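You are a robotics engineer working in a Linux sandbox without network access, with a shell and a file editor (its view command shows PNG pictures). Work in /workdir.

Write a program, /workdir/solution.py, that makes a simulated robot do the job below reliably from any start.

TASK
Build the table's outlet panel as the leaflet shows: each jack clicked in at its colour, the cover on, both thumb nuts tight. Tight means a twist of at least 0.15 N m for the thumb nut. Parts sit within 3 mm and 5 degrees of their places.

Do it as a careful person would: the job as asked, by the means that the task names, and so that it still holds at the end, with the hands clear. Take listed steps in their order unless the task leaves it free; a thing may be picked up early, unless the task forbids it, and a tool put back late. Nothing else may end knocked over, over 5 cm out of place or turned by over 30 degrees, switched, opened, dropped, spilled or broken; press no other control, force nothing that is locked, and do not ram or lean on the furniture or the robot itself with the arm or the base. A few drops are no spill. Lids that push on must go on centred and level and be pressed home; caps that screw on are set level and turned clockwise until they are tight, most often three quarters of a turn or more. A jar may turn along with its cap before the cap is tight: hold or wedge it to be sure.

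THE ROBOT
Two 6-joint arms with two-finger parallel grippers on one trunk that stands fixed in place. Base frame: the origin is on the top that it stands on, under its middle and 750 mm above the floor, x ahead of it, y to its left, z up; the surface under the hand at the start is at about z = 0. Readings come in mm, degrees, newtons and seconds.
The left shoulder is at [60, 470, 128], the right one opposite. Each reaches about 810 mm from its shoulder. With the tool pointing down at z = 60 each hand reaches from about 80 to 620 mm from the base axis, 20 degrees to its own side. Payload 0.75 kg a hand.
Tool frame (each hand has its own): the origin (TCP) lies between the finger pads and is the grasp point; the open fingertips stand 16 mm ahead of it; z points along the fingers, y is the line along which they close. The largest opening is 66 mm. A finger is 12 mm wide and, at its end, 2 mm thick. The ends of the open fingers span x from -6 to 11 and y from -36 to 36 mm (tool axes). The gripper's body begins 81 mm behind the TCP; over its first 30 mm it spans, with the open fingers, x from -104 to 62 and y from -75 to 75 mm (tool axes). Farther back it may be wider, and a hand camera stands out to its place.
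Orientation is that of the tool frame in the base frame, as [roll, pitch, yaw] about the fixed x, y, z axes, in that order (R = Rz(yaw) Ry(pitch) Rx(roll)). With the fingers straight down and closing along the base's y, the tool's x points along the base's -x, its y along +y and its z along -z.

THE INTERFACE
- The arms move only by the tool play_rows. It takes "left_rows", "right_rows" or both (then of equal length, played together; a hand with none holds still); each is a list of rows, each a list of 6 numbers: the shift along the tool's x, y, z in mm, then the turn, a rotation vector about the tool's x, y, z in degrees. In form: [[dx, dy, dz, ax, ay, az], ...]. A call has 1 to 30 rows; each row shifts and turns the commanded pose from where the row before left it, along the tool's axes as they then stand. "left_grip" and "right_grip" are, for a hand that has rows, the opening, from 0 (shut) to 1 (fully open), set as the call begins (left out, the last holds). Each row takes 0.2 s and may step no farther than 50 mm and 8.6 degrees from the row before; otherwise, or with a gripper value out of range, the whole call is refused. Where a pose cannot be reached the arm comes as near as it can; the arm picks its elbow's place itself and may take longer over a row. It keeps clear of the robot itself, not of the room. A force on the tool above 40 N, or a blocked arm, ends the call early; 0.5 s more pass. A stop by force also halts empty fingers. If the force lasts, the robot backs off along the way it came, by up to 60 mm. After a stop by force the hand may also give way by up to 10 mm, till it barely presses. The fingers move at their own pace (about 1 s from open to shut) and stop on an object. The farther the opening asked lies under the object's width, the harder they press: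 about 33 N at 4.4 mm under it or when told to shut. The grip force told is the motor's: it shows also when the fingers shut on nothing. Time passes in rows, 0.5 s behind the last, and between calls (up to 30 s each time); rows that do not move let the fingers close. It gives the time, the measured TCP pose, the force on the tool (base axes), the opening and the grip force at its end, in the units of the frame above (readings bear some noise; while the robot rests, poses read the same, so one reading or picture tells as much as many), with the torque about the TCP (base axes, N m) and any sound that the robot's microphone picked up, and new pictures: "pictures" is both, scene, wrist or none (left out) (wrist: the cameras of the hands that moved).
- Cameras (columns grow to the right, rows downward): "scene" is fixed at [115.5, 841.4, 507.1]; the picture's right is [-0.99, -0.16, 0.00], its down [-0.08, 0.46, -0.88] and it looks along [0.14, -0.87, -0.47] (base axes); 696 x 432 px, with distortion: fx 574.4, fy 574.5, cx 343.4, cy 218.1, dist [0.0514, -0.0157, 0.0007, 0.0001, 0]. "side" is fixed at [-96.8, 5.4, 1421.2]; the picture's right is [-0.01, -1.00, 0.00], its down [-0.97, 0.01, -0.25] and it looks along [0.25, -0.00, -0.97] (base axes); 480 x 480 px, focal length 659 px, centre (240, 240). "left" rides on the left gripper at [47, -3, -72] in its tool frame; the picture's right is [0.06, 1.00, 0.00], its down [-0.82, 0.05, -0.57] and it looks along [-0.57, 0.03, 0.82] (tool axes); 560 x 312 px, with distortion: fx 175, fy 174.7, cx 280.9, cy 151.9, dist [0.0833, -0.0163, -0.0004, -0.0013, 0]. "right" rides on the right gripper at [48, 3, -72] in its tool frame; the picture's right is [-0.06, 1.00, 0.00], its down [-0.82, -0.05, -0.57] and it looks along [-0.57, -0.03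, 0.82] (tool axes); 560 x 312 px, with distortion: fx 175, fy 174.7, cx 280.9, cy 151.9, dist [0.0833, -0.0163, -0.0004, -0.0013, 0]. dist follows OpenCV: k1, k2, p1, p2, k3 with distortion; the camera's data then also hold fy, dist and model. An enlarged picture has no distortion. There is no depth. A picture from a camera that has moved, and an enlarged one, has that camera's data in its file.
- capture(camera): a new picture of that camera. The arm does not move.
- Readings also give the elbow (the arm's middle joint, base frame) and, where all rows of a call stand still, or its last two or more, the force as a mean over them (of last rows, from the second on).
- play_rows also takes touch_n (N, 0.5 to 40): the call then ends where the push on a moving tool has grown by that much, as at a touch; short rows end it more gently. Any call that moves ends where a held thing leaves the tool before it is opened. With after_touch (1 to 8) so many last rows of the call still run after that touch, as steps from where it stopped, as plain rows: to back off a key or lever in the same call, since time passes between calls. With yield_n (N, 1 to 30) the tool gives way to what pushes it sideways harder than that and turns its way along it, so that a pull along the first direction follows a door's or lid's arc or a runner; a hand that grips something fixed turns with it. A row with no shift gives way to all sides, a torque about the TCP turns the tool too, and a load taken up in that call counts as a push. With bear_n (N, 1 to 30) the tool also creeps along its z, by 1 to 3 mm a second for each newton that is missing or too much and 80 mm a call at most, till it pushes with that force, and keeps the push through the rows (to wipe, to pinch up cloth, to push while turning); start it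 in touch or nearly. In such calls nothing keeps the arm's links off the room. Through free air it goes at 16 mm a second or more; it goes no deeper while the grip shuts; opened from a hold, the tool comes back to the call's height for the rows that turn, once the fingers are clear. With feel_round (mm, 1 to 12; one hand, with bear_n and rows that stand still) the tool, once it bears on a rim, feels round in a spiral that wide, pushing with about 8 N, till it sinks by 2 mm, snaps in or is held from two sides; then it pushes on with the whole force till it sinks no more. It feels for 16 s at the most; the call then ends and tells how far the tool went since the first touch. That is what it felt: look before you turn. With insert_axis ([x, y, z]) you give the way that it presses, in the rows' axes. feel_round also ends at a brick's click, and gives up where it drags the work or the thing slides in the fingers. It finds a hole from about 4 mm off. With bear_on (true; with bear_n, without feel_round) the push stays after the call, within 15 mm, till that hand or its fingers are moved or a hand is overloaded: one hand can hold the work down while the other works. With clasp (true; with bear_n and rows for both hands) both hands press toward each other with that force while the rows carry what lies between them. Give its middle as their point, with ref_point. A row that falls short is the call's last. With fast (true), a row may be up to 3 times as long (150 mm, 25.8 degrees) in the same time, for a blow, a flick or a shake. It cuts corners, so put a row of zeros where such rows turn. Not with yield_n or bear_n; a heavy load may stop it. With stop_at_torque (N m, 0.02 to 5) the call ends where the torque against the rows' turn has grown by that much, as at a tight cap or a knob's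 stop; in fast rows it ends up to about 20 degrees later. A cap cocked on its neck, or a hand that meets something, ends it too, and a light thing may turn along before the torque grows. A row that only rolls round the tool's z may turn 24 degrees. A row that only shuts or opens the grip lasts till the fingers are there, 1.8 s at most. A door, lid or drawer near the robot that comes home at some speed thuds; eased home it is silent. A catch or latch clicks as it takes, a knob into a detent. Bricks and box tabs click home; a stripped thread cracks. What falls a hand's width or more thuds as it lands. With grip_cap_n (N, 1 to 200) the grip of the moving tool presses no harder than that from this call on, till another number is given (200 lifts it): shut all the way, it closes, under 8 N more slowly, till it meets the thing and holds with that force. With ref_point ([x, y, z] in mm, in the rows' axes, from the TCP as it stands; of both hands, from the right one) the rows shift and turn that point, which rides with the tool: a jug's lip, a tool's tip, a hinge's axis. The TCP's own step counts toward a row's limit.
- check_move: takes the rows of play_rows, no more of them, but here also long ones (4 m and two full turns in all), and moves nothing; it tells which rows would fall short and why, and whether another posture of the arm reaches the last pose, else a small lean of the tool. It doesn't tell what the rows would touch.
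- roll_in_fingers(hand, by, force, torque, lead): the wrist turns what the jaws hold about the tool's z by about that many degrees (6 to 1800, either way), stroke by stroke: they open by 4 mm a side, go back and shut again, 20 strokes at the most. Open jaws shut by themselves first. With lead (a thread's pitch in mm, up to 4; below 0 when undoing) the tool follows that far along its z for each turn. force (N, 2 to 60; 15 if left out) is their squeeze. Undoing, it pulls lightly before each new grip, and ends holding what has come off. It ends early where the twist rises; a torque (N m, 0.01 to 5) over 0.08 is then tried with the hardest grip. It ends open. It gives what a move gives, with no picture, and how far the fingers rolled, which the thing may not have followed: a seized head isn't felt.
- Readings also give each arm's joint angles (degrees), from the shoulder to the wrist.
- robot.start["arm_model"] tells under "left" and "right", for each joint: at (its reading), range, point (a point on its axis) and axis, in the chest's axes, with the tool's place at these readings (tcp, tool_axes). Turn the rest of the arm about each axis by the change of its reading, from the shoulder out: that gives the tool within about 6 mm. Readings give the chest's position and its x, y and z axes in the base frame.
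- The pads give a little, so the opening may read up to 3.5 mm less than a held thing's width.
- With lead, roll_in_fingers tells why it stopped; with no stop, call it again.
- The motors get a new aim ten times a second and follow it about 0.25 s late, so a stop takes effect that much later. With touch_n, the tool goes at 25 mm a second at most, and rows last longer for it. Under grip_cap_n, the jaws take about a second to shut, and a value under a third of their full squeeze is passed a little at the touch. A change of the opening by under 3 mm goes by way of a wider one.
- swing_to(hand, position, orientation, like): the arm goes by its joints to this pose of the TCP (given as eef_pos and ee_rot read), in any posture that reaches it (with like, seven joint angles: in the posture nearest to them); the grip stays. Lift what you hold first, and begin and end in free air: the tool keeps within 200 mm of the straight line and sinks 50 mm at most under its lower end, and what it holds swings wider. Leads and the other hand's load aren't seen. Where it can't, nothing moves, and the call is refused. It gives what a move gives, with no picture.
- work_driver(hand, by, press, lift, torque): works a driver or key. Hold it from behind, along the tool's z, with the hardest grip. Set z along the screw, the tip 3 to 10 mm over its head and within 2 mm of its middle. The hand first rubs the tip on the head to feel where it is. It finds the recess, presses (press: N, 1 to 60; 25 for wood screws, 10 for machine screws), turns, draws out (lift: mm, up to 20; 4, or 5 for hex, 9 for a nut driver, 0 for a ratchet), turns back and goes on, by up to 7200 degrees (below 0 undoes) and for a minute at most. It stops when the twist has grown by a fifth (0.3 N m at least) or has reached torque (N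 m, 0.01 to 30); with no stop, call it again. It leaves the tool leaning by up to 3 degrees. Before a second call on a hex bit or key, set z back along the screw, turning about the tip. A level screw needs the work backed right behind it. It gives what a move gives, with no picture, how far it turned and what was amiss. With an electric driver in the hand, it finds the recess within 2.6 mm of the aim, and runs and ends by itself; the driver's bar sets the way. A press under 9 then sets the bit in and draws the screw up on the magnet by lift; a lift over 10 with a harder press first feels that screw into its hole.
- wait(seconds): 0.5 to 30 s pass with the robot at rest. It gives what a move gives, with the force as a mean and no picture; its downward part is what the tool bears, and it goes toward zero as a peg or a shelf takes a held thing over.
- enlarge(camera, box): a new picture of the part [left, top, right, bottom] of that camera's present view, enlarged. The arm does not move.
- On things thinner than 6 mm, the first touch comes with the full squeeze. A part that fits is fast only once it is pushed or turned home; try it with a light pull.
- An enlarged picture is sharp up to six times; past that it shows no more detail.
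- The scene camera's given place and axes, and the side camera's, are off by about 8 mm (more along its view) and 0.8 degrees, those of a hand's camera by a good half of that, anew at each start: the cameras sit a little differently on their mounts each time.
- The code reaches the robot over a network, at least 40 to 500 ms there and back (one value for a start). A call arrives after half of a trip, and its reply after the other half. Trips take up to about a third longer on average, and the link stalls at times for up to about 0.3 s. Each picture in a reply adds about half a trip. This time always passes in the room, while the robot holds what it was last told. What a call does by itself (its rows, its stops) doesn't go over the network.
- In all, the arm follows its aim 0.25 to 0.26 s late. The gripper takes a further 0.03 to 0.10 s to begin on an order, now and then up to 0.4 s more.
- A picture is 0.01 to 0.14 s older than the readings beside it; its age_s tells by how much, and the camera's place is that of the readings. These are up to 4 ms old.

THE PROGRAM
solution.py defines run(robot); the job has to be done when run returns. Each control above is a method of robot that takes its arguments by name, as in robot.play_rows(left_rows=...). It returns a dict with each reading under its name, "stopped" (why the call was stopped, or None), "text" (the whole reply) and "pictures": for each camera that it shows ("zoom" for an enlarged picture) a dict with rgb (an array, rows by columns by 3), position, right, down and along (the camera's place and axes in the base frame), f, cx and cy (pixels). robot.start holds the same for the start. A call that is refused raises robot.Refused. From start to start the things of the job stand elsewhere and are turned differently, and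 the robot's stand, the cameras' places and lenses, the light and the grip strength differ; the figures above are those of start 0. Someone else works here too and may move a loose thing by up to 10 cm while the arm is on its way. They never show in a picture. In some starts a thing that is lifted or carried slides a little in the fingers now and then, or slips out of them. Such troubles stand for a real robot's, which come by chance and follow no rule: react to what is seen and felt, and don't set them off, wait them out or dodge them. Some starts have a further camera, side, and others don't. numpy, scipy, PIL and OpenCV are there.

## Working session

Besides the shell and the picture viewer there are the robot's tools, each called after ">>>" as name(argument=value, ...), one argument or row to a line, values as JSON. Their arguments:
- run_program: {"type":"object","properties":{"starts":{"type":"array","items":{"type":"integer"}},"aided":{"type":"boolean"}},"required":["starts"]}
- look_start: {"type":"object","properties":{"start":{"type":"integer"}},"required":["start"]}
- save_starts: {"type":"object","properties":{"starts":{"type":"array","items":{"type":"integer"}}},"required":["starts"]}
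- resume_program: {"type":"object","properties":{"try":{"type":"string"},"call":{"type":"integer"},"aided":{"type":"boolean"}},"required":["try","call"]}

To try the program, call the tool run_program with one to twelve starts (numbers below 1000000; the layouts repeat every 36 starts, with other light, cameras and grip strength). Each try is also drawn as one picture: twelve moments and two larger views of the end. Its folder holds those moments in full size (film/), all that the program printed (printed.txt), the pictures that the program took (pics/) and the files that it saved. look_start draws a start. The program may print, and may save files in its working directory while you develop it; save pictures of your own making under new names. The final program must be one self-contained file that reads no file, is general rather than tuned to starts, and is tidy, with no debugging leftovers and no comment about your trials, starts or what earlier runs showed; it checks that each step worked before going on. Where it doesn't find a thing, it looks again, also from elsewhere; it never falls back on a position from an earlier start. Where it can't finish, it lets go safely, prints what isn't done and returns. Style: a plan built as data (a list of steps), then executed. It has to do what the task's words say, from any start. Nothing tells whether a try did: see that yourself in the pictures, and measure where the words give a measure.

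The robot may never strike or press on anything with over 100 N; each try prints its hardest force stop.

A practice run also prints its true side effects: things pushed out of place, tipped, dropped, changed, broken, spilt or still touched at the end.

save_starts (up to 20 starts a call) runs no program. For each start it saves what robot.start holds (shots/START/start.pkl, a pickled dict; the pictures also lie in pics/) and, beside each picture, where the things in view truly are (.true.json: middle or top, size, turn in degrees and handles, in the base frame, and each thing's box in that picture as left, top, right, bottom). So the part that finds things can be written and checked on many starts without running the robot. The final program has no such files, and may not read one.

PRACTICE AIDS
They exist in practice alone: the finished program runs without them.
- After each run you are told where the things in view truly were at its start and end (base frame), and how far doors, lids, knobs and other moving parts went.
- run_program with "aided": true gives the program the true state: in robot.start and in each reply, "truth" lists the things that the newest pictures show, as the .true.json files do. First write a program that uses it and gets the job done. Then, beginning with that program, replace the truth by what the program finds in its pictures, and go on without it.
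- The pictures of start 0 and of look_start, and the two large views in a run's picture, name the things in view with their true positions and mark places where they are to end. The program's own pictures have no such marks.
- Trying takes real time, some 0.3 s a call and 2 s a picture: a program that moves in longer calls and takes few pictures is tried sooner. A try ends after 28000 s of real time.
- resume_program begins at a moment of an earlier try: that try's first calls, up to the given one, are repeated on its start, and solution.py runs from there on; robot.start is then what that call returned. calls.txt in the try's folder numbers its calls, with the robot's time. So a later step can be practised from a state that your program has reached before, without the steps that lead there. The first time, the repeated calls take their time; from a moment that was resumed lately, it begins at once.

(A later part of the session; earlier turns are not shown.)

```bash
cd /workdir; cat src/d_kin.py src/e_arm.py src/h_plan.py
```

```text
# ---------------------------------------------------------------- an arm's kinematics

def about_z(angle):
    c, s = np.cos(np.radians(angle)), np.sin(np.radians(angle))
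    return np.array([[c, -s, 0], [s, c, 0], [0, 0, 1]])


def about_y(angle):
    c, s = np.cos(np.radians(angle)), np.sin(np.radians(angle))
    return np.array([[c, 0, s], [0, 1, 0], [-s, 0, c]])


def down(heading, tilt=0.0):
    """The tool pointing down, turned by heading about the vertical and leaning about its closing line."""
    return about_z(heading) @ about_y(180 + tilt)


class Kinematics:
    """Joint angles are counted about the base's z and y axes, with the arm upright at zero."""

    def __init__(self, start, hand):
        model, used = start["arm_model"][hand], [0, 1, 3, 4, 5, 6]
        at, points, axes, ranges = (np.array(model[k], float)[used] for k in ("at", "point", "axis", "range"))
        T, upright = np.eye(4), []
        for angle, point, axis in zip(at, points, axes):
            upright.append(apply(T, point))
            R = turn(-angle * axis / norm(axis))
            T = T @ pose(point - R @ point, R)
        self.shoulder = np.round(upright[1] + start["chest position"])
        self.upper = (upright[2] - upright[1])[[0, 2]]
        self.fore = upright[4][2] - upright[2][2]
        self.hand = apply(T, model["tcp"])[2] - upright[4][2]
        self.low, self.high = ranges.T

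    def tool(self, q):
        swing = about_z(q[0])
        upper, fore = swing @ about_y(q[1]), swing @ about_y(q[1] + q[2])
        R = fore @ about_z(q[3]) @ about_y(q[4]) @ about_z(q[5])
        return pose(self.shoulder + upper[:, [0, 2]] @ self.upper + self.fore * fore[:, 2] + self.hand * R[:, 2], R)

    def joints(self, T, roll=0.0):
        """The elbow-up joint angles of a tool pose, with the last one nearest to roll; NaN beyond reach."""
        wrist = T[:3, 3] - self.hand * T[:3, 2] - self.shoulder
        out, a, b, c = np.hypot(*wrist[:2]), norm(self.upper), self.fore, norm(wrist)
        if not abs(a - b) < c < a + b:
            return np.full(6, np.nan)
        crook = np.arctan2(*self.upper)
        swing, lift, bend = np.degrees([
            np.arctan2(wrist[1], wrist[0]),
            np.arctan2(out, wrist[2]) - np.arccos((a * a + c * c - b * b) / (2 * a * c)) - crook,
            np.arccos((c * c - a * a - b * b) / (2 * a * b)) + crook])
        R = (about_z(swing) @ about_y(lift + bend)).T @ T[:3, :3]
        twist, nod, last = np.degrees([np.arctan2(R[1, 2], R[0, 2]), np.arccos(np.clip(R[2, 2], -1, 1)),
                                       np.arctan2(R[2, 1], -R[2, 0])])
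        return np.array([swing, lift, bend, twist, nod, roll + wrap(last - roll)])
# ---------------------------------------------------------------- moving an arm

FULL_OPENING = 66.0
NEAR_BOX = (130, 25, 430, 192)
WIDE_BOX = (130, 0, 430, 167)
FAR_BOX = (80, 0, 480, 223)
SIGHT_LINE = 12.0
STRAIGHTEST = 34.0
TRAVEL_HEIGHT = 75.0
OUT_OF_REACH = "out of reach"
RUN_UP = np.array([0.5, 0, 0, 0.9, 0, 0.9])


class Trouble(Exception):
    """A step did not work out."""


class Arm:
    """One arm with its camera. Poses are those of the real fingers; q holds the angles that are read."""

    def __init__(self, robot, hand):
        self.robot, self.hand, self.kin = robot, hand, Kinematics(robot.start, hand)
        self.heard, self.balances = "", []
        self.read(robot.start)
        picture = robot.start["pictures"][hand]
        axes = Rotation.from_matrix(np.c_[picture["right"], picture["down"], picture["along"]])
        self.mount = inv(self.kin.tool(self.q)) @ pose(picture["position"], axes.as_matrix())
        self.errors = np.zeros(17)
        self.aim, self.wish, self.way, self.trim = self.q.copy(), self.q.copy(), np.ones(6), np.zeros(6)
        self.synced, self.fresh, self.rows_played = False, True, 0

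    def read(self, reply):
        self.reply = reply
        R = Rotation.from_euler("xyz", reply[self.hand + "_ee_rot"], degrees=True).as_matrix()
        self.q = self.kin.joints(pose(reply[self.hand + "_eef_pos"], R))
        self.opening = reply[self.hand + "_opening"]
        self.heard += str(reply.get("heard") or "")
        return reply

    def footing(self, errors):
        return pose(self.kin.shoulder) @ step(np.r_[errors[12:], 0]) @ pose(-self.kin.shoulder)

    def tool_at(self, q, errors=None):
        """The errors are six joint offsets, a small move of the tool, and one of the arm's foot."""
        errors = self.errors if errors is None else errors
        return self.footing(errors) @ self.kin.tool(q + errors[:6]) @ step(errors[6:12])

    @property
    def tool(self):
        return self.tool_at(self.q)

    def joints_for(self, T, roll=0.0):
        links = inv(self.footing(self.errors)) @ T @ inv(step(self.errors[6:12]))
        return self.kin.joints(links, roll + self.errors[5]) - self.errors[:6]

    def reaches(self, q):
        return bool(q[2] > STRAIGHTEST and np.all(q > self.kin.low + 5) and np.all(q < self.kin.high - 5))

    def keeps_clear(self, T, heights=(0,), opening=None):
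        """Asks the robot whether it would let the hand come down through these heights over T without meeting itself."""
        to_foot, to_trunk = self.kin.shoulder[:2] - T[:2, 3], -T[:2, 3]
        if norm(to_foot) > 280 and norm(to_trunk) > 220:
            return True
        if opening is not None and abs(self.opening - opening) > 2:
            self.hold_still(1, opening=opening)
        nearer = min(to_foot, to_trunk, key=norm)
        goals = [self.joints_for(pose((*(5 * nearer / norm(nearer)), height)) @ T) for height in heights]
        if np.isnan(goals).any():
            return False
        stops = [self.kin.tool(q) for q in [self.aim] + self.between(self.aim, self.above(goals[0], 150), 250) + goals]
        rows = [step_of(inv(A) @ B).tolist() for A, B in zip(stops, stops[1:])]
        return "fall short" not in self.robot.check_move(**{self.hand + "_rows": rows})["text"]

    def bearing(self, point):
        x, y = np.asarray(point[:2]) - self.kin.shoulder[:2]
        return np.degrees(np.arctan2(y, x)), np.hypot(x, y)

    def facing(self, point, distance, heading=None, slant=0):
        """Joint angles from which the camera sees the point above the fingers, as steeply as it can."""
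        sight, outward = about_y(-SIGHT_LINE)[:, 2], self.bearing(point)[0]
        for lean in range(slant, 60, 5):
            R = turn(-lean * about_z(outward)[:, 1]) @ down(outward if heading is None else heading, SIGHT_LINE)
            T = pose(point - R @ (self.mount[:3, 3] + distance * sight), R)
            if self.reaches(self.joints_for(T)) and self.keeps_clear(T):
                return self.joints_for(T)
        return None

    def lag(self, q, way):
        """How far the aim must lead each joint, against friction and weight, when it goes this way."""
        out = norm((self.kin.tool(q) @ [0, 0, -self.kin.hand, 1])[:2] - self.kin.shoulder[:2])
        weight = np.array([0, 0.15 - 0.0025 * out, -0.46, 0, -0.035, 0])
        friction = np.array([0.12, 0.0015 * out - 0.05, 0.34, 0.18, 0.185, 0.15])
        return self.trim + weight + way * friction

    def between(self, a, b, pace):
        """Joint angles on the way from a to b, round the shoulder, pace millimetres apart."""
        A, B = self.kin.tool(a), self.kin.tool(b)
        rounds = [(T[0, 3] - self.kin.shoulder[0]) + 1j * (T[1, 3] - self.kin.shoulder[1]) for T in (A, B)]
        swing = np.angle(rounds[1] / rounds[0])
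        length = max(norm(B[:3, 3] - A[:3, 3]), abs(swing) * np.abs(rounds).max(),
                     5.5 * abs(b[5] - a[5] - (b[0] - a[0])), 5.5 * norm(turn_of(A[:3, :3].T @ B[:3, :3])))
        path = []
        for s in np.linspace(0, 1, int(length / pace) + 2)[1:-1]:
            at = (abs(rounds[0]) + s * (abs(rounds[1]) - abs(rounds[0]))) * np.exp(1j * (np.angle(rounds[0]) + s * swing))
            z = (1 - s) * about_z(np.degrees(s * swing)) @ A[:3, 2] + s * about_z(np.degrees((s - 1) * swing)) @ B[:3, 2]
            x = np.cross([0, 1, 0], z)
            R = np.c_[x / norm(x), np.cross(z, x) / norm(x) / norm(z), z / norm(z)]
            q = self.kin.joints(pose((*(self.kin.shoulder[:2] + (at.real, at.imag)), A[2, 3] + s * (B[2, 3] - A[2, 3])), R))
            plain = a + s * (b - a)
            path.append(plain if np.isnan(q).any() else np.r_[q[:5], plain[5]])
        return path + [b]

    def follow(self, *legs, opening=None, **options):
        """Plays legs of (joint angles, pace), with the aim led ahead of the joints' friction."""
        rows = []
        for goal, pace in legs:
            if np.isnan(goal).any():
                raise Trouble("a pose is out of reach")
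        for goal, pace in legs:
            for q in self.between(self.wish, goal, pace):
                self.way = np.where(abs(q - self.wish) > 1e-3, np.sign(q - self.wish), self.way)
                aim = np.clip(q + self.lag(q, self.way), self.kin.low + 0.3, self.kin.high - 0.3)
                whole = step_of(inv(self.kin.tool(self.aim)) @ self.kin.tool(aim))
                parts = int(max(norm(whole[:3]) / 48, norm(whole[3:]) / 8.3)) + 1
                stops = [self.kin.tool(s) for s in np.linspace(self.aim, aim, parts + 1)]
                rows += [step_of(inv(A) @ B).tolist() for A, B in zip(stops, stops[1:])]
                self.aim, self.wish = aim, q
        if opening is not None:
            options[self.hand + "_grip"] = float(np.clip(opening / FULL_OPENING, 0, 1))
        self.rows_played += len(rows)
        for first in range(0, len(rows), 30):
            reply = self.read(self.robot.play_rows(**{self.hand + "_rows": rows[first:first + 30]}, **options))
            if reply["stopped"] or OUT_OF_REACH in reply["text"]:
                self.lose_aim()
                return reply["stopped"] or OUT_OF_REACH
        return None

    def hold_still(self, rows=1, opening=None, **options):
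        if opening is not None:
            options[self.hand + "_grip"] = float(np.clip(opening / FULL_OPENING, 0, 1))
        return self.read(self.robot.play_rows(**{self.hand + "_rows": [[0.0] * 6] * rows}, **options))

    def above(self, q, level):
        """Joint angles with the tool at least this high, drawn in toward the shoulder where it must be."""
        T = self.tool_at(q)
        if T[2, 3] >= level:
            return q
        inward = -about_z(self.bearing(T[:3, 3])[0])[:, 0]
        for pull in range(0, 100, 10):
            high = self.joints_for(pose((0, 0, level - T[2, 3]) + pull * inward) @ T, q[5])
            if high[2] > STRAIGHTEST - 6:
                break
        return high

    def travel(self, q, level=TRAVEL_HEIGHT + FINGER_TIP + 10, opening=None, may_fall_short=False):
        """Up, across and down."""
        legs = [(self.above(self.wish, level), 30), (self.above(q, level), 45), (q, 30)]
        if not self.synced or self.rows_played > 60:
            stopped = self.follow(legs.pop(0))
            self.must(stopped != OUT_OF_REACH and stopped)
            self.sync()
        stopped = self.follow(*legs, opening=opening)
        self.must(not (may_fall_short and stopped == OUT_OF_REACH) and stopped)

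    def settle_on(self, T, run=28, opening=None, run_up=RUN_UP):
        """Comes straight down on T with every joint arriving as it did the time before, and learns from the miss."""
        goal, top, start = (self.joints_for(raised(T, rise), self.wish[5]) for rise in (0, run, run + 12))
        now = self.tool_at(self.wish)
        rise = self.joints_for(raised(now, max(0, T[2, 3] + run - now[2, 3])), self.wish[5])
        self.must(self.follow((rise, 15), (start - run_up, 20), (top, 5), (goal, 8), opening=opening))
        if self.tool[2, 3] - T[2, 3] < 7:
            self.trim += (1.0 if self.fresh else 0.6) * np.clip(goal - self.q, -1.5, 1.5)
            self.fresh = False

    def move(self, T, pace=8, **options):
        return self.follow((self.joints_for(T, self.wish[5]), pace), **options)

    def ease(self):
        """Aims at where the tool is, so that it neither pushes nor pulls."""
        self.wish, self.way = self.q.copy(), np.zeros(6)
        self.follow((self.q, 5))

    def lift(self):
        """Straight up from where the tool is, slowly at first."""
        slow = self.above(self.q, self.tool[2, 3] + 20)
        return self.follow((slow, 5), (self.above(self.q, self.tool[2, 3] + 50), 15))

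    def must(self, stopped):
        if stopped:
            raise Trouble(f"the {self.hand} arm was stopped: {stopped}")

    def park(self):
        self.travel(self.joints_for(pose(self.kin.shoulder + (280, 0, 60), down(0))), opening=FULL_OPENING, may_fall_short=True)

    def lose_aim(self):
        self.aim, self.wish, self.synced = self.q.copy(), self.q.copy(), False

    def sync(self):
        """Tells the robot the aim outright, after calls that moved it by themselves."""
        T = self.kin.tool(self.aim)
        self.read(self.robot.swing_to(hand=self.hand, position=T[:3, 3].tolist(), like=self.reply[self.hand + "_joint angles"],
                                      orientation=Rotation.from_matrix(T[:3, :3]).as_euler("xyz", degrees=True).tolist()))
        self.synced, self.fresh, self.rows_played, self.trim = True, True, 0, np.zeros(6)

    def picture(self, box=NEAR_BOX):
        reply = self.robot.enlarge(camera=self.hand, box=[float(b) for b in box])
        self.heard += str(reply.get("heard") or "")
        self.balances.append(white_balance(reply["pictures"]["zoom"]["rgb"]))
        picture = dict(reply["pictures"]["zoom"], balance=np.median(self.balances[:40], 0))
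        return View(picture, self.tool @ self.mount, [(fingers(self.opening), self.tool)])
# ---------------------------------------------------------------- choosing grasps

# tip: how high the fingertips hold the part for fitting it; across: the axes along which they may close then,
# with their costs; turns: the turns under which it is the same; slide: how it may shift and turn in the fingers.
# clear: the height above its seat at which it clears all else; play: how roomy the way in is; stages: for each
# rim on the way in, the height at which it is lined up, and the gates (aim, limit) that it must then sink to.
Kind = namedtuple("Kind", "tip across turns slide clear play stages")
INTO_BAY = (17, ((4, 7.5), (-2, 4)))
MODULE = Kind(17, {1: 0}, (0, 180), (3, 0.3, 3, 0.4, 5, 0.4), 40, 1.0, (INTO_BAY,))
JACK = MODULE._replace(tip=21.5, across={1: 0, 0: 5}, clear=20, stages=((23, ((10, 13.5), (-2, 10))),))
KINDS = dict.fromkeys(("mains", "fuse", "charger", "video", "blank"), MODULE) | {
    "white carrier": MODULE._replace(turns=(0,)), "black carrier": MODULE._replace(turns=(0,)),
    "barrier": MODULE._replace(across={0: 0, 1: 25}, clear=16),
    "end block": MODULE._replace(clear=48, stages=((51, ((37, 41),)), INTO_BAY)),
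    "red jack": JACK, "yellow jack": JACK, "blue jack": JACK, "green jack": JACK,
    "cover": Kind(8, {1: 0}, (0, 180), (3, 0.3, 1, 0.3, 2, 0.4), 36, 1.0, ((28, ((14, 17.5), (7, 10.5), (-3, 3.7))),)),
    "nut": Kind(3, {1: 0}, (0, 120, 240), (2.5, 0.3, 1, 0.2, 0.2, 0.2), 7, 1.5, ((10, ((-1, 7),)),))}

Grasp = namedtuple("Grasp", "arm hold width opening cost square", defaults=(True,))


def corners_of(shape, T):
    return apply(T, shape.corners.reshape(-1, 3))


def hand_points(opening):
    """Points on the fingers, open this far, and on the gripper's body."""
    points = [(FINGER_X + x * (5.5 + 0.235 * back), side * (opening / 2 + out * (1.5 + 0.36 * back)), FINGER_TIP - back)
              for back in (0, 5, 10, 16, 22, 30, 40, 55, 70) for x in (-1, -0.3, 0.3, 1) for side in (-1, 1) for out in (0, 1)]
    points += [(x, y, z) for x in np.linspace(-104, 62, 9) for y in np.linspace(-75, 75, 7) for z in (-81, -111)]
    return np.array(points + [(x, y, -68) for x in (35, 50, 66) for y in (-22, 0, 22)])


class Room:
    """What stands on the table, as boxes, to keep the hands clear of."""

    def __init__(self, things, chassis, arms):
        boxes = [(thing.T, thing.shape.lo.min(0), thing.shape.hi.max(0)) for thing in things]
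        boxes += [(chassis, (-187, -25.5, 0), (187, 25.5, BAY_TOP)), (chassis, (-187, -46, 0), (187, 46, BAY_FLOOR))]
        boxes += [(chassis, (x - 3, -3, 0), (x + 3, 3, STUD_TOP)) for x in (-STUD_X, STUD_X)]
        boxes += [(np.eye(4), (-45, -45, 0), (45, 45, 600)), (np.eye(4), (-58, -58, 0), (58, 58, 60))]
        self.back = np.array([inv(b[0]) for b in boxes])
        self.lo, self.hi = (np.array([b[i] for b in boxes], float) for i in (1, 2))
        self.shoulders = [arm.kin.shoulder[:2] for arm in arms]
        self.leaflet = chassis[0, 3] + 165

    def gap(self, points):
        local = np.einsum("bij,pj->bpi", self.back[:, :3, :3], points) + self.back[:, None, :3, 3]
        beyond = np.maximum(self.lo[:, None] - local, local - self.hi[:, None])
        gaps = [(norm(np.maximum(beyond, 0)) + np.minimum(beyond.max(2), 0)).min(), 2 * points[:, 2].min() + 2]
        for at in self.shoulders:
            out = norm(points[:, :2] - at)
            gaps += [np.maximum(out - 98, points[:, 2] - 20).min(), (out - 55).min()]
        return min(gaps)

    def cost(self, tool, opening):
        """Grows as the hand comes near anything; infinite where it would touch."""
        points = hand_points(opening)
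        world, body = apply(tool, points), points[:, 2] < -60
        gap = min(self.gap(world[~body]), self.gap(world[body]) - 4)
        near = world[abs(world[:, 1]) < 260]
        over = np.max(near[:, 0] - 0.4 * near[:, 2] - self.leaflet, initial=0)
        return np.inf if gap < 0.5 else 60 / gap + over / 2


def holding(heading, tilt, tip):
    """The tool's pose in a part's frame, with the fingertips' middle at tip."""
    R = down(heading, tilt)
    return pose(tip - R @ (FINGER_X, 0, FINGER_TIP), R)


def posture(arm, T):
    """The cost of working at this tool pose and coming down on it."""
    low, high = arm.joints_for(T), arm.joints_for(raised(T, 85))
    if not (arm.reaches(low) and arm.reaches(high) and abs(low[5] - high[5]) < 90 and low[4] > 20):
        return np.inf
    return max(0, 58 - low[2]) / 2 + max(0, abs(low[5]) - 150) / 2


def underside(shape, T):
    """In the part's frame: the middle of the side that it rests on at T, with z pointing up from there."""
    up = np.sign(T[2, :3]) * (np.arange(3) == abs(T[2, :3]).argmax())
    level = np.eye(3)[np.flatnonzero(up == 0)[0]]
    return pose((0, 0, shape.size[2] / 2) - up * shape.size / 2, np.c_[level, np.cross(up, level), up])


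def grasps(arms, thing, T, room, fitting):
    """The ways to take the thing at T, best first: for fitting it, or else for moving or tipping it."""
    size, kind, found = thing.shape.size, KINDS[thing.name], []
    frame, axes, tilts, headings = np.eye(4), kind.across, range(-35, 36, 5), (0, 180)
    if not fitting:
        frame = underside(thing.shape, T)
        size, axes = abs(frame[:3, :3].T @ size), {0: 0, 1: 0}
        tilts = (0, 10, -10, 20, -20, 30, -30, 40, -40, 45, -45, 50, -50)
    if thing.name == "nut" and fitting:
        tilts, headings = (0,), range(0, 360, 30)
    for axis, heading, tilt in product(axes, headings, tilts):
        if size[axis] > FULL_OPENING - 10:
            continue
        height = kind.tip if lean_of(T) < 30 and abs(tilt) < 40 else max(size[2] / 2 - 3, 1.5)
        hold = frame @ holding(heading + 90 * (axis == 0), tilt, (0, 0, height + 5 * abs(np.sin(np.radians(tilt)))))
        if thing.name == "nut" and fitting:
            hold = hold @ pose((FINGER_X, 0, 0))
        price = {size[axis] + play: room.cost(T @ hold, size[axis] + play) + extra for play, extra in ((14, 0), (7, 6))}
        opening = min(price, key=price.get)
        for arm in arms if np.isfinite(price[opening]) else ():
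            cost = posture(arm, T @ hold) + price[opening] + (tilt ** 2 / 12 if fitting else abs(tilt) / 3) + axes[axis]
            if np.isfinite(cost):
                found.append(Grasp(arm, hold, size[axis], opening, cost))
    return sorted(found, key=lambda g: g.cost)


def skew_grasps(arms, thing, room):
    """Ways to take a thing that stands too near an arm's foot to be taken square: from outside, across its corners."""
    arm, found = min(arms, key=lambda a: a.bearing(thing.middle)[1]), []
    frame = flat(*thing.middle[:2], 0, arm.bearing(thing.middle)[0])
    corners = apply(inv(frame), corners_of(thing.shape, thing.T))
    (outer, _, top), width = corners.max(0), np.ptp(corners[:, 1])
    for tilt, share, play in product((20, 30), (0, 0.25, 0.5), (8, 4)):
        T, opening = frame @ holding(0, tilt, (share * outer, 0, 0.6 * top)), min(width + play, FULL_OPENING)
        cost = posture(arm, T) + room.cost(T, opening) + 40 * share - play
        found += [Grasp(arm, inv(thing.T) @ T, width, opening, cost, False)] * bool(np.isfinite(cost))
    return found


def best_route(choices, goals, room):
    """The cheapest (cost, grasp, goal) that takes a thing to one of the goals."""
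    best = (np.inf, None, None)
    for grasp in choices:
        for goal in goals if grasp.cost < best[0] else ():
            cost = grasp.cost + posture(grasp.arm, goal @ grasp.hold)
            if cost < best[0]:
                cost += room.cost(goal @ grasp.hold, grasp.width + 7)
                best = (cost, grasp, goal) if cost < best[0] else best
    return best
```

```bash
cd /workdir; cat src/i_look.py src/j_work.py
```

```text
# ---------------------------------------------------------------- keeping track of the table

# The spots that the cameras look at, as rings round a shoulder: (radius, bearings outward from straight ahead).
SURVEYS = (((170, (80, 30, -20, -80)), (300, (-83, -48, -13, 22)), (430, (17, -8, -33, -58, -80)), (560, (-66, -43, -20, 3))),
           ((140, (110, 55, -50, -105)), (240, (-100, -65, -30, 5, 45)), (365, (28, 0, -24, -46, -69, -92)),
            (495, (-88, -70, -50, -31, -10, 12))))


class Bench:
    """The arms, and what is known of the things on the table."""

    def __init__(self, robot):
        self.robot = robot
        self.arms = [Arm(robot, hand) for hand in ("left", "right")]
        self.calibration = Calibration(self.arms)
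        self.things, self.chassis, self.busy, self.maps, self.tries = [], None, None, [], 0

    def use(self, arm):
        """Sends the other arm out of the way."""
        if self.busy is not arm:
            self.arms[arm is self.arms[0]].park()
        self.busy = arm

    def calibrate(self):
        for arm in self.arms[::-1]:
            self.use(arm)
            arm.sync()
            self.calibration.first_look(arm)
            self.calibration.tour(arm)
        self.chassis = Thing("chassis", self.calibration.chassis)

    def room(self, without=None):
        return Room([t for t in self.things if t is not without], self.chassis.T, self.arms)

    def around(self, view, *without):
        """The things that may hide others in this view."""
        near = [t for t in self.things + [self.chassis] if t not in without]
        return [(t.shape, t.T) for t in near if t.shape.size[0] > 100 or
                np.all(abs(view.pixels(t.middle) - view.centre) < view.centre + 100)]

    def look_at(self, point, distance, arm=None, heading=None, slant=0, box=WIDE_BOX):
        if arm is None:
            arm = min(self.arms, key=lambda a: a.bearing(point)[1] - 60 * (a is self.busy))
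        q = arm.facing(np.asarray(point, float), distance, heading, slant)
        if q is None:
            return None
        self.use(arm)
        arm.travel(q, opening=FULL_OPENING, may_fall_short=True)
        return arm.picture(box)

    def survey(self, rings):
        views = []
        for arm in sorted(self.arms, key=lambda a: a is not self.busy):
            outward = np.sign(arm.kin.shoulder[1])
            spots = [arm.kin.shoulder[:2] + r * about_z(outward * a)[:2, 0] for r, bearings in rings for a in bearings]
            views += [self.look_at((x, y, 20), 340, arm) for x, y in spots if y < 475]
        views = [view for view in views if view]
        self.maps += [Roughness(view) for view in views]
        return views

    def may_be(self, thing, lost=None):
        """Tells whether a loose thing could be there; one that was lost may lie on the panel or the cover."""
        near = min(arm.bearing(thing.middle)[1] for arm in self.arms)
        known = [t for t in self.things + [self.chassis] if t is not lost]
        long = [t for t in known if lost and t.shape.size[0] > 100]
        corners = corners_of(thing.shape, thing.T)
        borne = any((abs(apply(inv(t.T), corners)[:, :2]) < t.shape.size[:2] / 2 + 5).all(1).any() for t in long)
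        return (95 < near < 680 and thing.middle[0] > -60 and -8 < corners[:, 2].min() < (60 if borne else 15)
                and not any(thing.overlaps(t) for t in known if t not in long))

    def look_closer(self, views, thing, may_lie, allowed, around):
        """The thing as a closer view shows it."""
        view = self.look_at(thing.middle, 200, slant=20) if thing.name != "cover" else None
        if view is None:
            return thing
        same = examine(view, thing.name, thing.T, 3, 4, around(view) if around else (), lean=3 if thing.askew else 0.5)
        views = [view] + best_views(views, thing)[:1 if around else 0]
        anew = find_parts(views, {thing.name: (1, may_lie)}, lambda t: thing.overlaps(t) and allowed(t), around)
        return max([same] + anew[:1], key=lambda t: t.score + 0.05 * t.upright)

    def identify(self, views, wanted, lost=None):
        """The wanted things that the views show, with a closer look at the doubtful."""
        allowed, around, seen = lambda t: self.may_be(t, lost), lost and (lambda view: self.around(view, lost)), []
        for thing in find_parts(views, wanted, allowed, around):
            (count, may_lie), alike = wanted[thing.name], [t for t in seen if t.name == thing.name]
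            enough = sum(t.score > max(0.62, min(thing.score + 0.15, 0.74)) for t in alike) >= count
            if not enough and len(alike) < count + 2:
                sure = thing.score > 0.74 and thing.upright and not thing.askew
                seen.append(thing if sure else self.look_closer(views, thing, may_lie, allowed, around))
                note("cand", thing.name, thing.middle, "%.2f %.2f" % (thing.score, seen[-1].score), round(lean_of(seen[-1].T)), seen[-1].askew)
        chosen = []
        for thing in sorted(seen, key=lambda t: -t.score):
            if (thing.score > max(0.62 - 0.03 * self.tries, 0.5) and not any(thing.overlaps(t) for t in chosen)
                    and sum(t.name == thing.name for t in chosen) < wanted[thing.name][0]):
                chosen.append(thing)
        return chosen

    def find_all(self, names):
        """Surveys the table until as many things of each name are known as are listed."""
        for rings in SURVEYS:
            counts = {name: names.count(name) - sum(t.name == name for t in self.things) for name in SHAPES}
            wanted = {name: (count, "jack" in name or (self.tries > 1 and name != "cover")) for name, count in counts.items() if count > 0}
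            self.things += self.identify(self.survey(rings), wanted) if wanted else []

    def find_again(self, thing):
        """Looks for a thing in any posture: round where it was, then all over the table."""
        def rounds(near):
            views = []
            for shifts in (((0, 0), (-50, 30)), ((90, 0), (-45, 100), (-45, -100))):
                views += [self.look_at((*(near + shift), 20), 300, slant=10) for shift in shifts]
                yield [view for view in views if view]
            yield self.survey(SURVEYS[self.tries % 2])

        for views in rounds(thing.middle[:2]):
            for seen in self.identify(views, {thing.name: (1, thing.name != "cover")}, thing):
                thing.T, thing.askew, thing.fitted = seen.T, seen.askew, False
                return
        raise Trouble(f"the {thing.name} was not found")

    def tell_ends(self, thing):
        """Looks at one end of a lying thing, and turns its pose round if that end is not the one it was taken for."""
        for arm, facing in product(sorted(self.arms, key=lambda a: a.bearing(thing.middle)[1]), (0, 1)):
            out = thing.T[:3, 2] * (1 - 2 * facing)
            T = pose((*(thing.middle + 45 * out)[:2], max(thing.middle[2] + 55, 80)), down(np.degrees(np.arctan2(-out[1], -out[0]))))
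            if arm.reaches(arm.joints_for(T)) and arm.keeps_clear(T):
                self.use(arm)
                arm.travel(arm.joints_for(T), opening=FULL_OPENING)
                view = arm.picture()
                self.expect(view, thing, 4, 4)
                ends = [examine(view, thing.name, T, 1, 1, self.around(view, thing)) for T in (thing.T, end_for_end(thing.shape, thing.T))]
                marks = [marks_seen(view, thing.shape, ends[facing].T @ flat(0, 0, 0, a)) for a in (0, 180)]
                note("ENDS", thing.name, facing, marks, ends[0].score * 100, ends[1].score * 100)
                wrong = ends[1].score > ends[0].score + 0.02 if marks[0] is None else (max(marks) > 0.3) == facing
                thing.T = ends[int(wrong)].T
                return

    def panel(self):
        """The chassis and all that is fitted to it, as one shape."""
        parts = [self.chassis] + [thing for thing in self.things if thing.fitted]
        return Shape([(apply(inv(self.chassis.T) @ thing.T, corners), colour, disc) for thing in parts
                      for corners, colour, disc in zip(thing.shape.corners, thing.shape.colour, thing.shape.disc)], 1.5)

    def find_panel(self):
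        """Looks for the chassis again, as it may have been moved."""
        for shift in ((0, 0), (-60, -60), (-60, 60), (60, 0)):
            view = self.look_at((*(self.chassis.T[:2, 3] + shift), 0), 300, heading=0, box=FAR_BOX)
            if view is not None:
                fits = [fit(view, self.panel(), levelled(rough), spread_of((3, 3, 1), (0.3, 0.3, 1)), searches=3)
                        for rough in (self.chassis.T, chassis_by_strips(view)) if rough is not None]
                T, found, _ = max(fits, key=lambda result: result[1])
                note("panel", ["%.2f" % f[1] for f in fits], step_of(inv(self.chassis.T) @ T))
                if found > 0.55:
                    return self.shift_panel(levelled(T))
        raise Trouble("the chassis was not found")

    def relocate(self, view, thing, shift, angle, least=0.45):
        """Corrects a resting thing's pose from a view; tells whether the view showed it there."""
        seen = examine(view, thing.name, thing.T, shift, angle, self.around(view, thing), 3 if shift > 2 else 2, 0.25,
                       lean=angle + 0.6 if thing.askew else 0.5)
        note("reloc", thing.name, "%.2f" % seen.score, step_of(inv(thing.T) @ seen.T))
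        if seen.score > least:
            thing.T = seen.T
        return seen.score > least

    def expect(self, view, thing, shift, angle):
        if view is None or not self.relocate(view, thing, shift, angle):
            raise Trouble(f"the {thing.name} is not where it was expected")

    def shift_panel(self, T):
        """Takes a new pose of the chassis for all that is fitted to it."""
        change = T @ inv(self.chassis.T)
        for thing in self.things:
            thing.T = change @ thing.T if thing.fitted else thing.T
        self.chassis.T = T

    def clutter(self, points):
        """How strong the edges are that the survey showed at these points on the table."""
        seen = [roughness.at(points) for roughness in self.maps]
        return min((np.percentile(values, 90) for values in seen if np.isfinite(values).all()), default=0.05)
# ---------------------------------------------------------------- handling the parts

FIRM_HOLD = (0.5, 0.25, 0.6, 0.4, 0.4, 0.3)
TRAY_FLOOR = 5.0


def in_part(spread, hold):
    """A spread given in the tool's axes, about the fingertips, as one in the held part's axes."""
    return spread_of(spread[:3], spread[3:], apply(hold, (FINGER_X, 0, FINGER_TIP - 4)), hold[:3, :3])


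class Handler(Bench):
    """Takes parts up and moves them. hold is the tool's pose in the held part's frame."""

    def __init__(self, robot):
        super().__init__(robot)
        self.held = self.grasp = self.gripped = self.hold = self.taken_from = None
        self.dice = np.random.default_rng(0)

    def come_over(self, thing, grasp, height, spread, level=None):
        """Centres the open fingers above the thing; level is the height of what it stands on, where that is known."""
        arm = grasp.arm
        for _ in range(4):
            arm.settle_on(raised(thing.T @ grasp.hold, height), 20, opening=grasp.opening)
            view = arm.picture()
            self.expect(view, thing, *spread)
            if level is not None:
                top = thing.shape.size[2]
                thing.T[:3, 3] = view.on_plane(view.pixels(apply(thing.T, (0, 0, top))), level + top) - top * thing.T[:3, 2]
            miss = inv(raised(thing.T @ grasp.hold, height)) @ arm.tool
            note("over", step_of(miss))
            if norm(miss[:2, 3]) < (1.5 if level is None else 0.7) and norm(turn_of(miss[:3, :3])) < 2:
                break

    def touch_down(self, thing, grasp):
        """The height of what the thing stands on, felt with the open fingers."""
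        arm = grasp.arm
        for depth in (1, 4, 7):
            T = raised(thing.T @ grasp.hold, -depth)
            arm.must(arm.move(T, 4))
            if arm.tool[2, 3] > T[2, 3] + 3:
                break
        level = apply(arm.tool, (FINGER_X, 0, FINGER_TIP))[2]
        note("level", level, thing.T[2, 3], arm.reply[arm.hand + "_force"])
        if level > TRAY_FLOOR + 3.5:
            raise Trouble(f"the fingers met something beside the {thing.name}")
        return level

    def pick(self, thing, grasp):
        arm, top = grasp.arm, corners_of(thing.shape, thing.T)[:, 2].max()
        rough, fine = (4, 3), (1.5, 1)
        if thing.name == "cover":
            end = min((apply(thing.T, (x, 0, top)) for x in (-150, 150)), key=lambda p: arm.bearing(p)[1])
            self.expect(self.look_at(end, 190, arm), thing, 4, 1)
            rough, fine = (1, 0.5), (0.5, 0.3)
        self.use(arm)
        over = top + 8 - apply(thing.T @ grasp.hold, (FINGER_X, 0, FINGER_TIP))[2]
        arm.travel(arm.joints_for(raised(thing.T @ grasp.hold, over + 43)), opening=grasp.opening + 20)
        self.expect(arm.picture(WIDE_BOX), thing, *rough)
        self.come_over(thing, grasp, over, fine)
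        if thing.name == "nut" and thing.upright and grasp.square and not thing.askew and thing.T[2, 3] < 12:
            self.come_over(thing, grasp, over, fine, self.touch_down(thing, grasp))
        arm.must(arm.move(thing.T @ grasp.hold, 5))
        arm.hold_still(1, opening=0)
        arm.hold_still(2)
        off = step_of(inv(thing.T @ grasp.hold) @ arm.tool)
        note("shut", arm.opening, grasp.width, off)
        if not grasp.square:
            grasp = grasp._replace(width=max(arm.opening + 1, thing.shape.size.min()))
        if abs(arm.opening + 1 - grasp.width) > 3.5:
            raise Trouble(f"the fingers did not close on the {thing.name}")
        self.held, self.grasp, self.taken_from, thing.askew = thing, grasp, thing.T, False
        self.gripped = self.hold = grasp.hold @ step(off * (1, 0, 1, 0, 1, 0))
        arm.must(arm.lift())

    def hover(self, T, height):
        """Carries the held thing over T, and finds from two pictures how it sits in the fingers."""
        arm, thing = self.grasp.arm, self.held
        depth = self.hold[2, 3] if thing.upright else 30
        arm.travel(arm.joints_for(raised(T @ self.hold, height + 32)), TRAVEL_HEIGHT + depth + 5)
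        far = arm.picture()
        arm.settle_on(raised(T @ self.hold, height), 20)
        near = arm.picture()
        found = self.feel_hold(near.together_with(far), may_have_slid=True)
        return far, near, found

    def feel_hold(self, view, may_have_slid=False):
        """Updates the hold from a view; returns how well that shows the thing."""
        arm, thing = self.grasp.arm, self.held
        prior, slide = arm.tool @ inv(self.gripped), KINDS[thing.name].slide
        T, found, _ = fit(view, thing.shape, prior, in_part(np.minimum(FIRM_HOLD, slide), self.gripped), searches=0)
        if may_have_slid:
            slid, better, _ = fit(view, thing.shape, prior, in_part(slide, self.gripped), searches=3)
            note("  wide", "%.2f %.2f" % (found, better), step_of(inv(prior) @ slid))
            if better > found + 0.02:
                T, found, self.gripped = slid, better, inv(slid) @ arm.tool
        if found > 0.5:
            self.hold, thing.T = inv(T) @ arm.tool, T
        note("  hold", "%.2f" % found, step_of(inv(self.gripped) @ self.hold))
        return found

    def let_go(self):
        arm, thing = self.grasp.arm, self.held
        thing.T, self.held = thing.T if thing.fitted else arm.tool @ inv(self.hold), None
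        arm.ease()
        arm.hold_still(3, opening=self.grasp.width + 7)
        arm.must(arm.lift())

    def set_down(self, T):
        arm, thing = self.grasp.arm, self.held
        self.hover(T, 14)
        arm.must(arm.move(raised(T @ self.hold, -4), 3))
        note("set", step_of(inv(T) @ arm.tool @ inv(self.hold)))
        self.let_go()
        thing.T = pose((*thing.T[:2, 3], T[2, 3]), T[:3, :3])

    def spots(self, thing):
        """Clear places on the table, those first that both arms reach well."""
        room = self.room(thing)
        ring = np.array([(r * np.cos(a), r * np.sin(a), 4) for r in (0, 15) for a in np.arange(0, 6, 1.0)])
        disc = np.array([(x, y, 2) for x in range(-32, 33, 3) for y in range(-32, 33, 3) if np.hypot(x, y) < 33])
        spots = []
        for x in range(110, 500, 20):
            for y in range(-200, 201, 20):
                gap = min(room.gap(ring + (x, y, 0) + (0, 0, 12)), room.leaflet - x - 30)
                if gap > 25 and room.gap(ring + (x, y, 0)) > 9:
                    spots.append((max(arm.bearing((x, y))[1] for arm in self.arms) - 2 * min(gap, 34) + max(0, 170 - np.hypot(x, y)), x, y))
        for _, x, y in sorted(spots):
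            if self.clutter(disc + (x, y, 0)) < 0.02:
                yield x, y

    def choices(self, thing, room, fitting):
        """The grasps of a resting thing: low ones avoid rims, and after a failure their order is shuffled."""
        def allowed(options):
            return [grasp for grasp in sorted(options, key=lambda g: g.opening)
                    if grasp.arm.keeps_clear(thing.T @ grasp.hold, (80, 55, 30, -2), grasp.opening)]

        found = []
        for grasp in allowed(grasps(self.arms, thing, thing.T, room, fitting)) or allowed([] if fitting else skew_grasps(self.arms, thing, room)):
            tips = [(FINGER_X + x, side * (grasp.opening / 2 + y), FINGER_TIP) for x in (-4, 0, 4) for y in (0, 2, 4) for side in (-1, 1)]
            tips = apply(thing.T @ grasp.hold, tips)
            rims = 150 * self.clutter(tips) if tips[:, 2].mean() < TRAY_FLOOR + 6 else 0
            found.append(grasp._replace(cost=grasp.cost + rims + self.dice.uniform(-5, 5) * self.tries))
        return sorted(found, key=lambda grasp: grasp.cost)

    def stops(self, thing, T, x, y):
        """The poses at this spot that are a quarter turn nearer to upright than T, or upright as well."""
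        ways = [rest for rest, _ in rests(thing.name, True)][1:3] if lean_of(T) > 135 else [np.eye(4)]
        return [flat(x, y, 0, yaw) @ way for yaw, way in product(range(0, 360, 30), ways)]

    def onward(self, thing, stop, goals, room):
        """The cost of going on from a stop: to a goal if the thing stands upright there, else by tipping it."""
        if lean_of(stop) < 30:
            return best_route(grasps(self.arms, thing, stop, room, True), goals, room)[0]
        tipped = self.stops(thing, stop, *Thing(thing.name, stop).middle[:2])
        return lean_of(stop) / 2 + best_route(grasps(self.arms, thing, stop, room, False), tipped, room)[0]

    def route(self, thing, goals):
        """The next (grasp, place, whether that is one of the goals) on the thing's way."""
        room, best = self.room(thing), (np.inf, None, None, False)
        if thing.upright:
            best = best_route(self.choices(thing, room, True), goals, room) + (True,)
        if best[0] < {"barrier": 130, "cover": 1e6}.get(thing.name, 45):
            return best[1:]
        choices = (thing.name == "nut" and thing.upright and self.choices(thing, room, True)) or self.choices(thing, room, False)
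        as_it_rests = inv(underside(thing.shape, thing.T))
        for count, (x, y) in zip(range(24), self.spots(thing)):
            unturned = [flat(x, y, 0, yaw) @ as_it_rests for yaw in range(0, 360, 30) if not thing.upright]
            for stop in self.stops(thing, thing.T, x, y) + unturned:
                cost, grasp, _ = best_route(choices, [stop], room)
                if cost + 15 + lean_of(stop) / 2 < best[0]:
                    cost += 15 + self.onward(thing, stop, goals, room)
                    best = (cost, grasp, stop, False) if cost < best[0] else best
            if (best[0] < 70 and not best[3]) or (count >= 5 and best[1]):
                break
        if best[1] is None:
            raise Trouble(f"there is no way to take the {thing.name}")
        return best[1:]

    def fetch(self, thing, base, seat):
        """Takes the thing up in the way that suits its seat; returns the seat as turned."""
        for _ in range(7):
            self.shift_panel(levelled(self.chassis.T))
            lay = not thing.upright
            if 60 < lean_of(thing.T) < 120:
                self.tell_ends(thing)
            grasp, goal, last = self.route(thing, [base.T @ seat @ flat(0, 0, 0, a) for a in KINDS[thing.name].turns])
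            note("ROUTE", thing.name, grasp.arm.hand, round(lean_of(thing.T @ grasp.hold) - 180), grasp.width, round(grasp.cost), last, goal[:2, 3], "lean", round(lean_of(thing.T)), round(lean_of(goal)), "" if grasp.square else "SKEW")
            self.pick(thing, grasp)
            if last:
                return inv(base.T) @ goal
            self.set_down(goal)
            if not grasp.square or (lay and thing.upright):
                self.find_again(thing)
        raise Trouble(f"the {thing.name} could not be brought within reach")

    def free_hand(self):
        """Puts down what the working hand still holds, and lifts the hand clear."""
        arm, thing = self.busy, self.held
        arm.hold_still(2)
        arm.lose_aim()
        loose = thing and not thing.fitted
        if loose:
            thing.T = arm.tool @ inv(self.hold)
        if loose and arm.opening > self.grasp.width / 2:
            arm.must(arm.lift())
            room, grasp = self.room(thing), self.grasp._replace(hold=self.hold, cost=0)
            ways = (np.eye(4), inv(underside(thing.shape, self.taken_from)))
            stops = [flat(x, y, 0, yaw) @ way for _, (x, y) in zip(range(4), self.spots(thing)) for yaw in range(0, 360, 45) for way in ways]
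            stop = None if thing.name == "cover" else best_route([grasp], stops, room)[2]
            self.set_down(self.taken_from if stop is None else stop)
        else:
            self.held = None
            arm.hold_still(3, opening=arm.opening + 7)
            arm.must(arm.lift())
```

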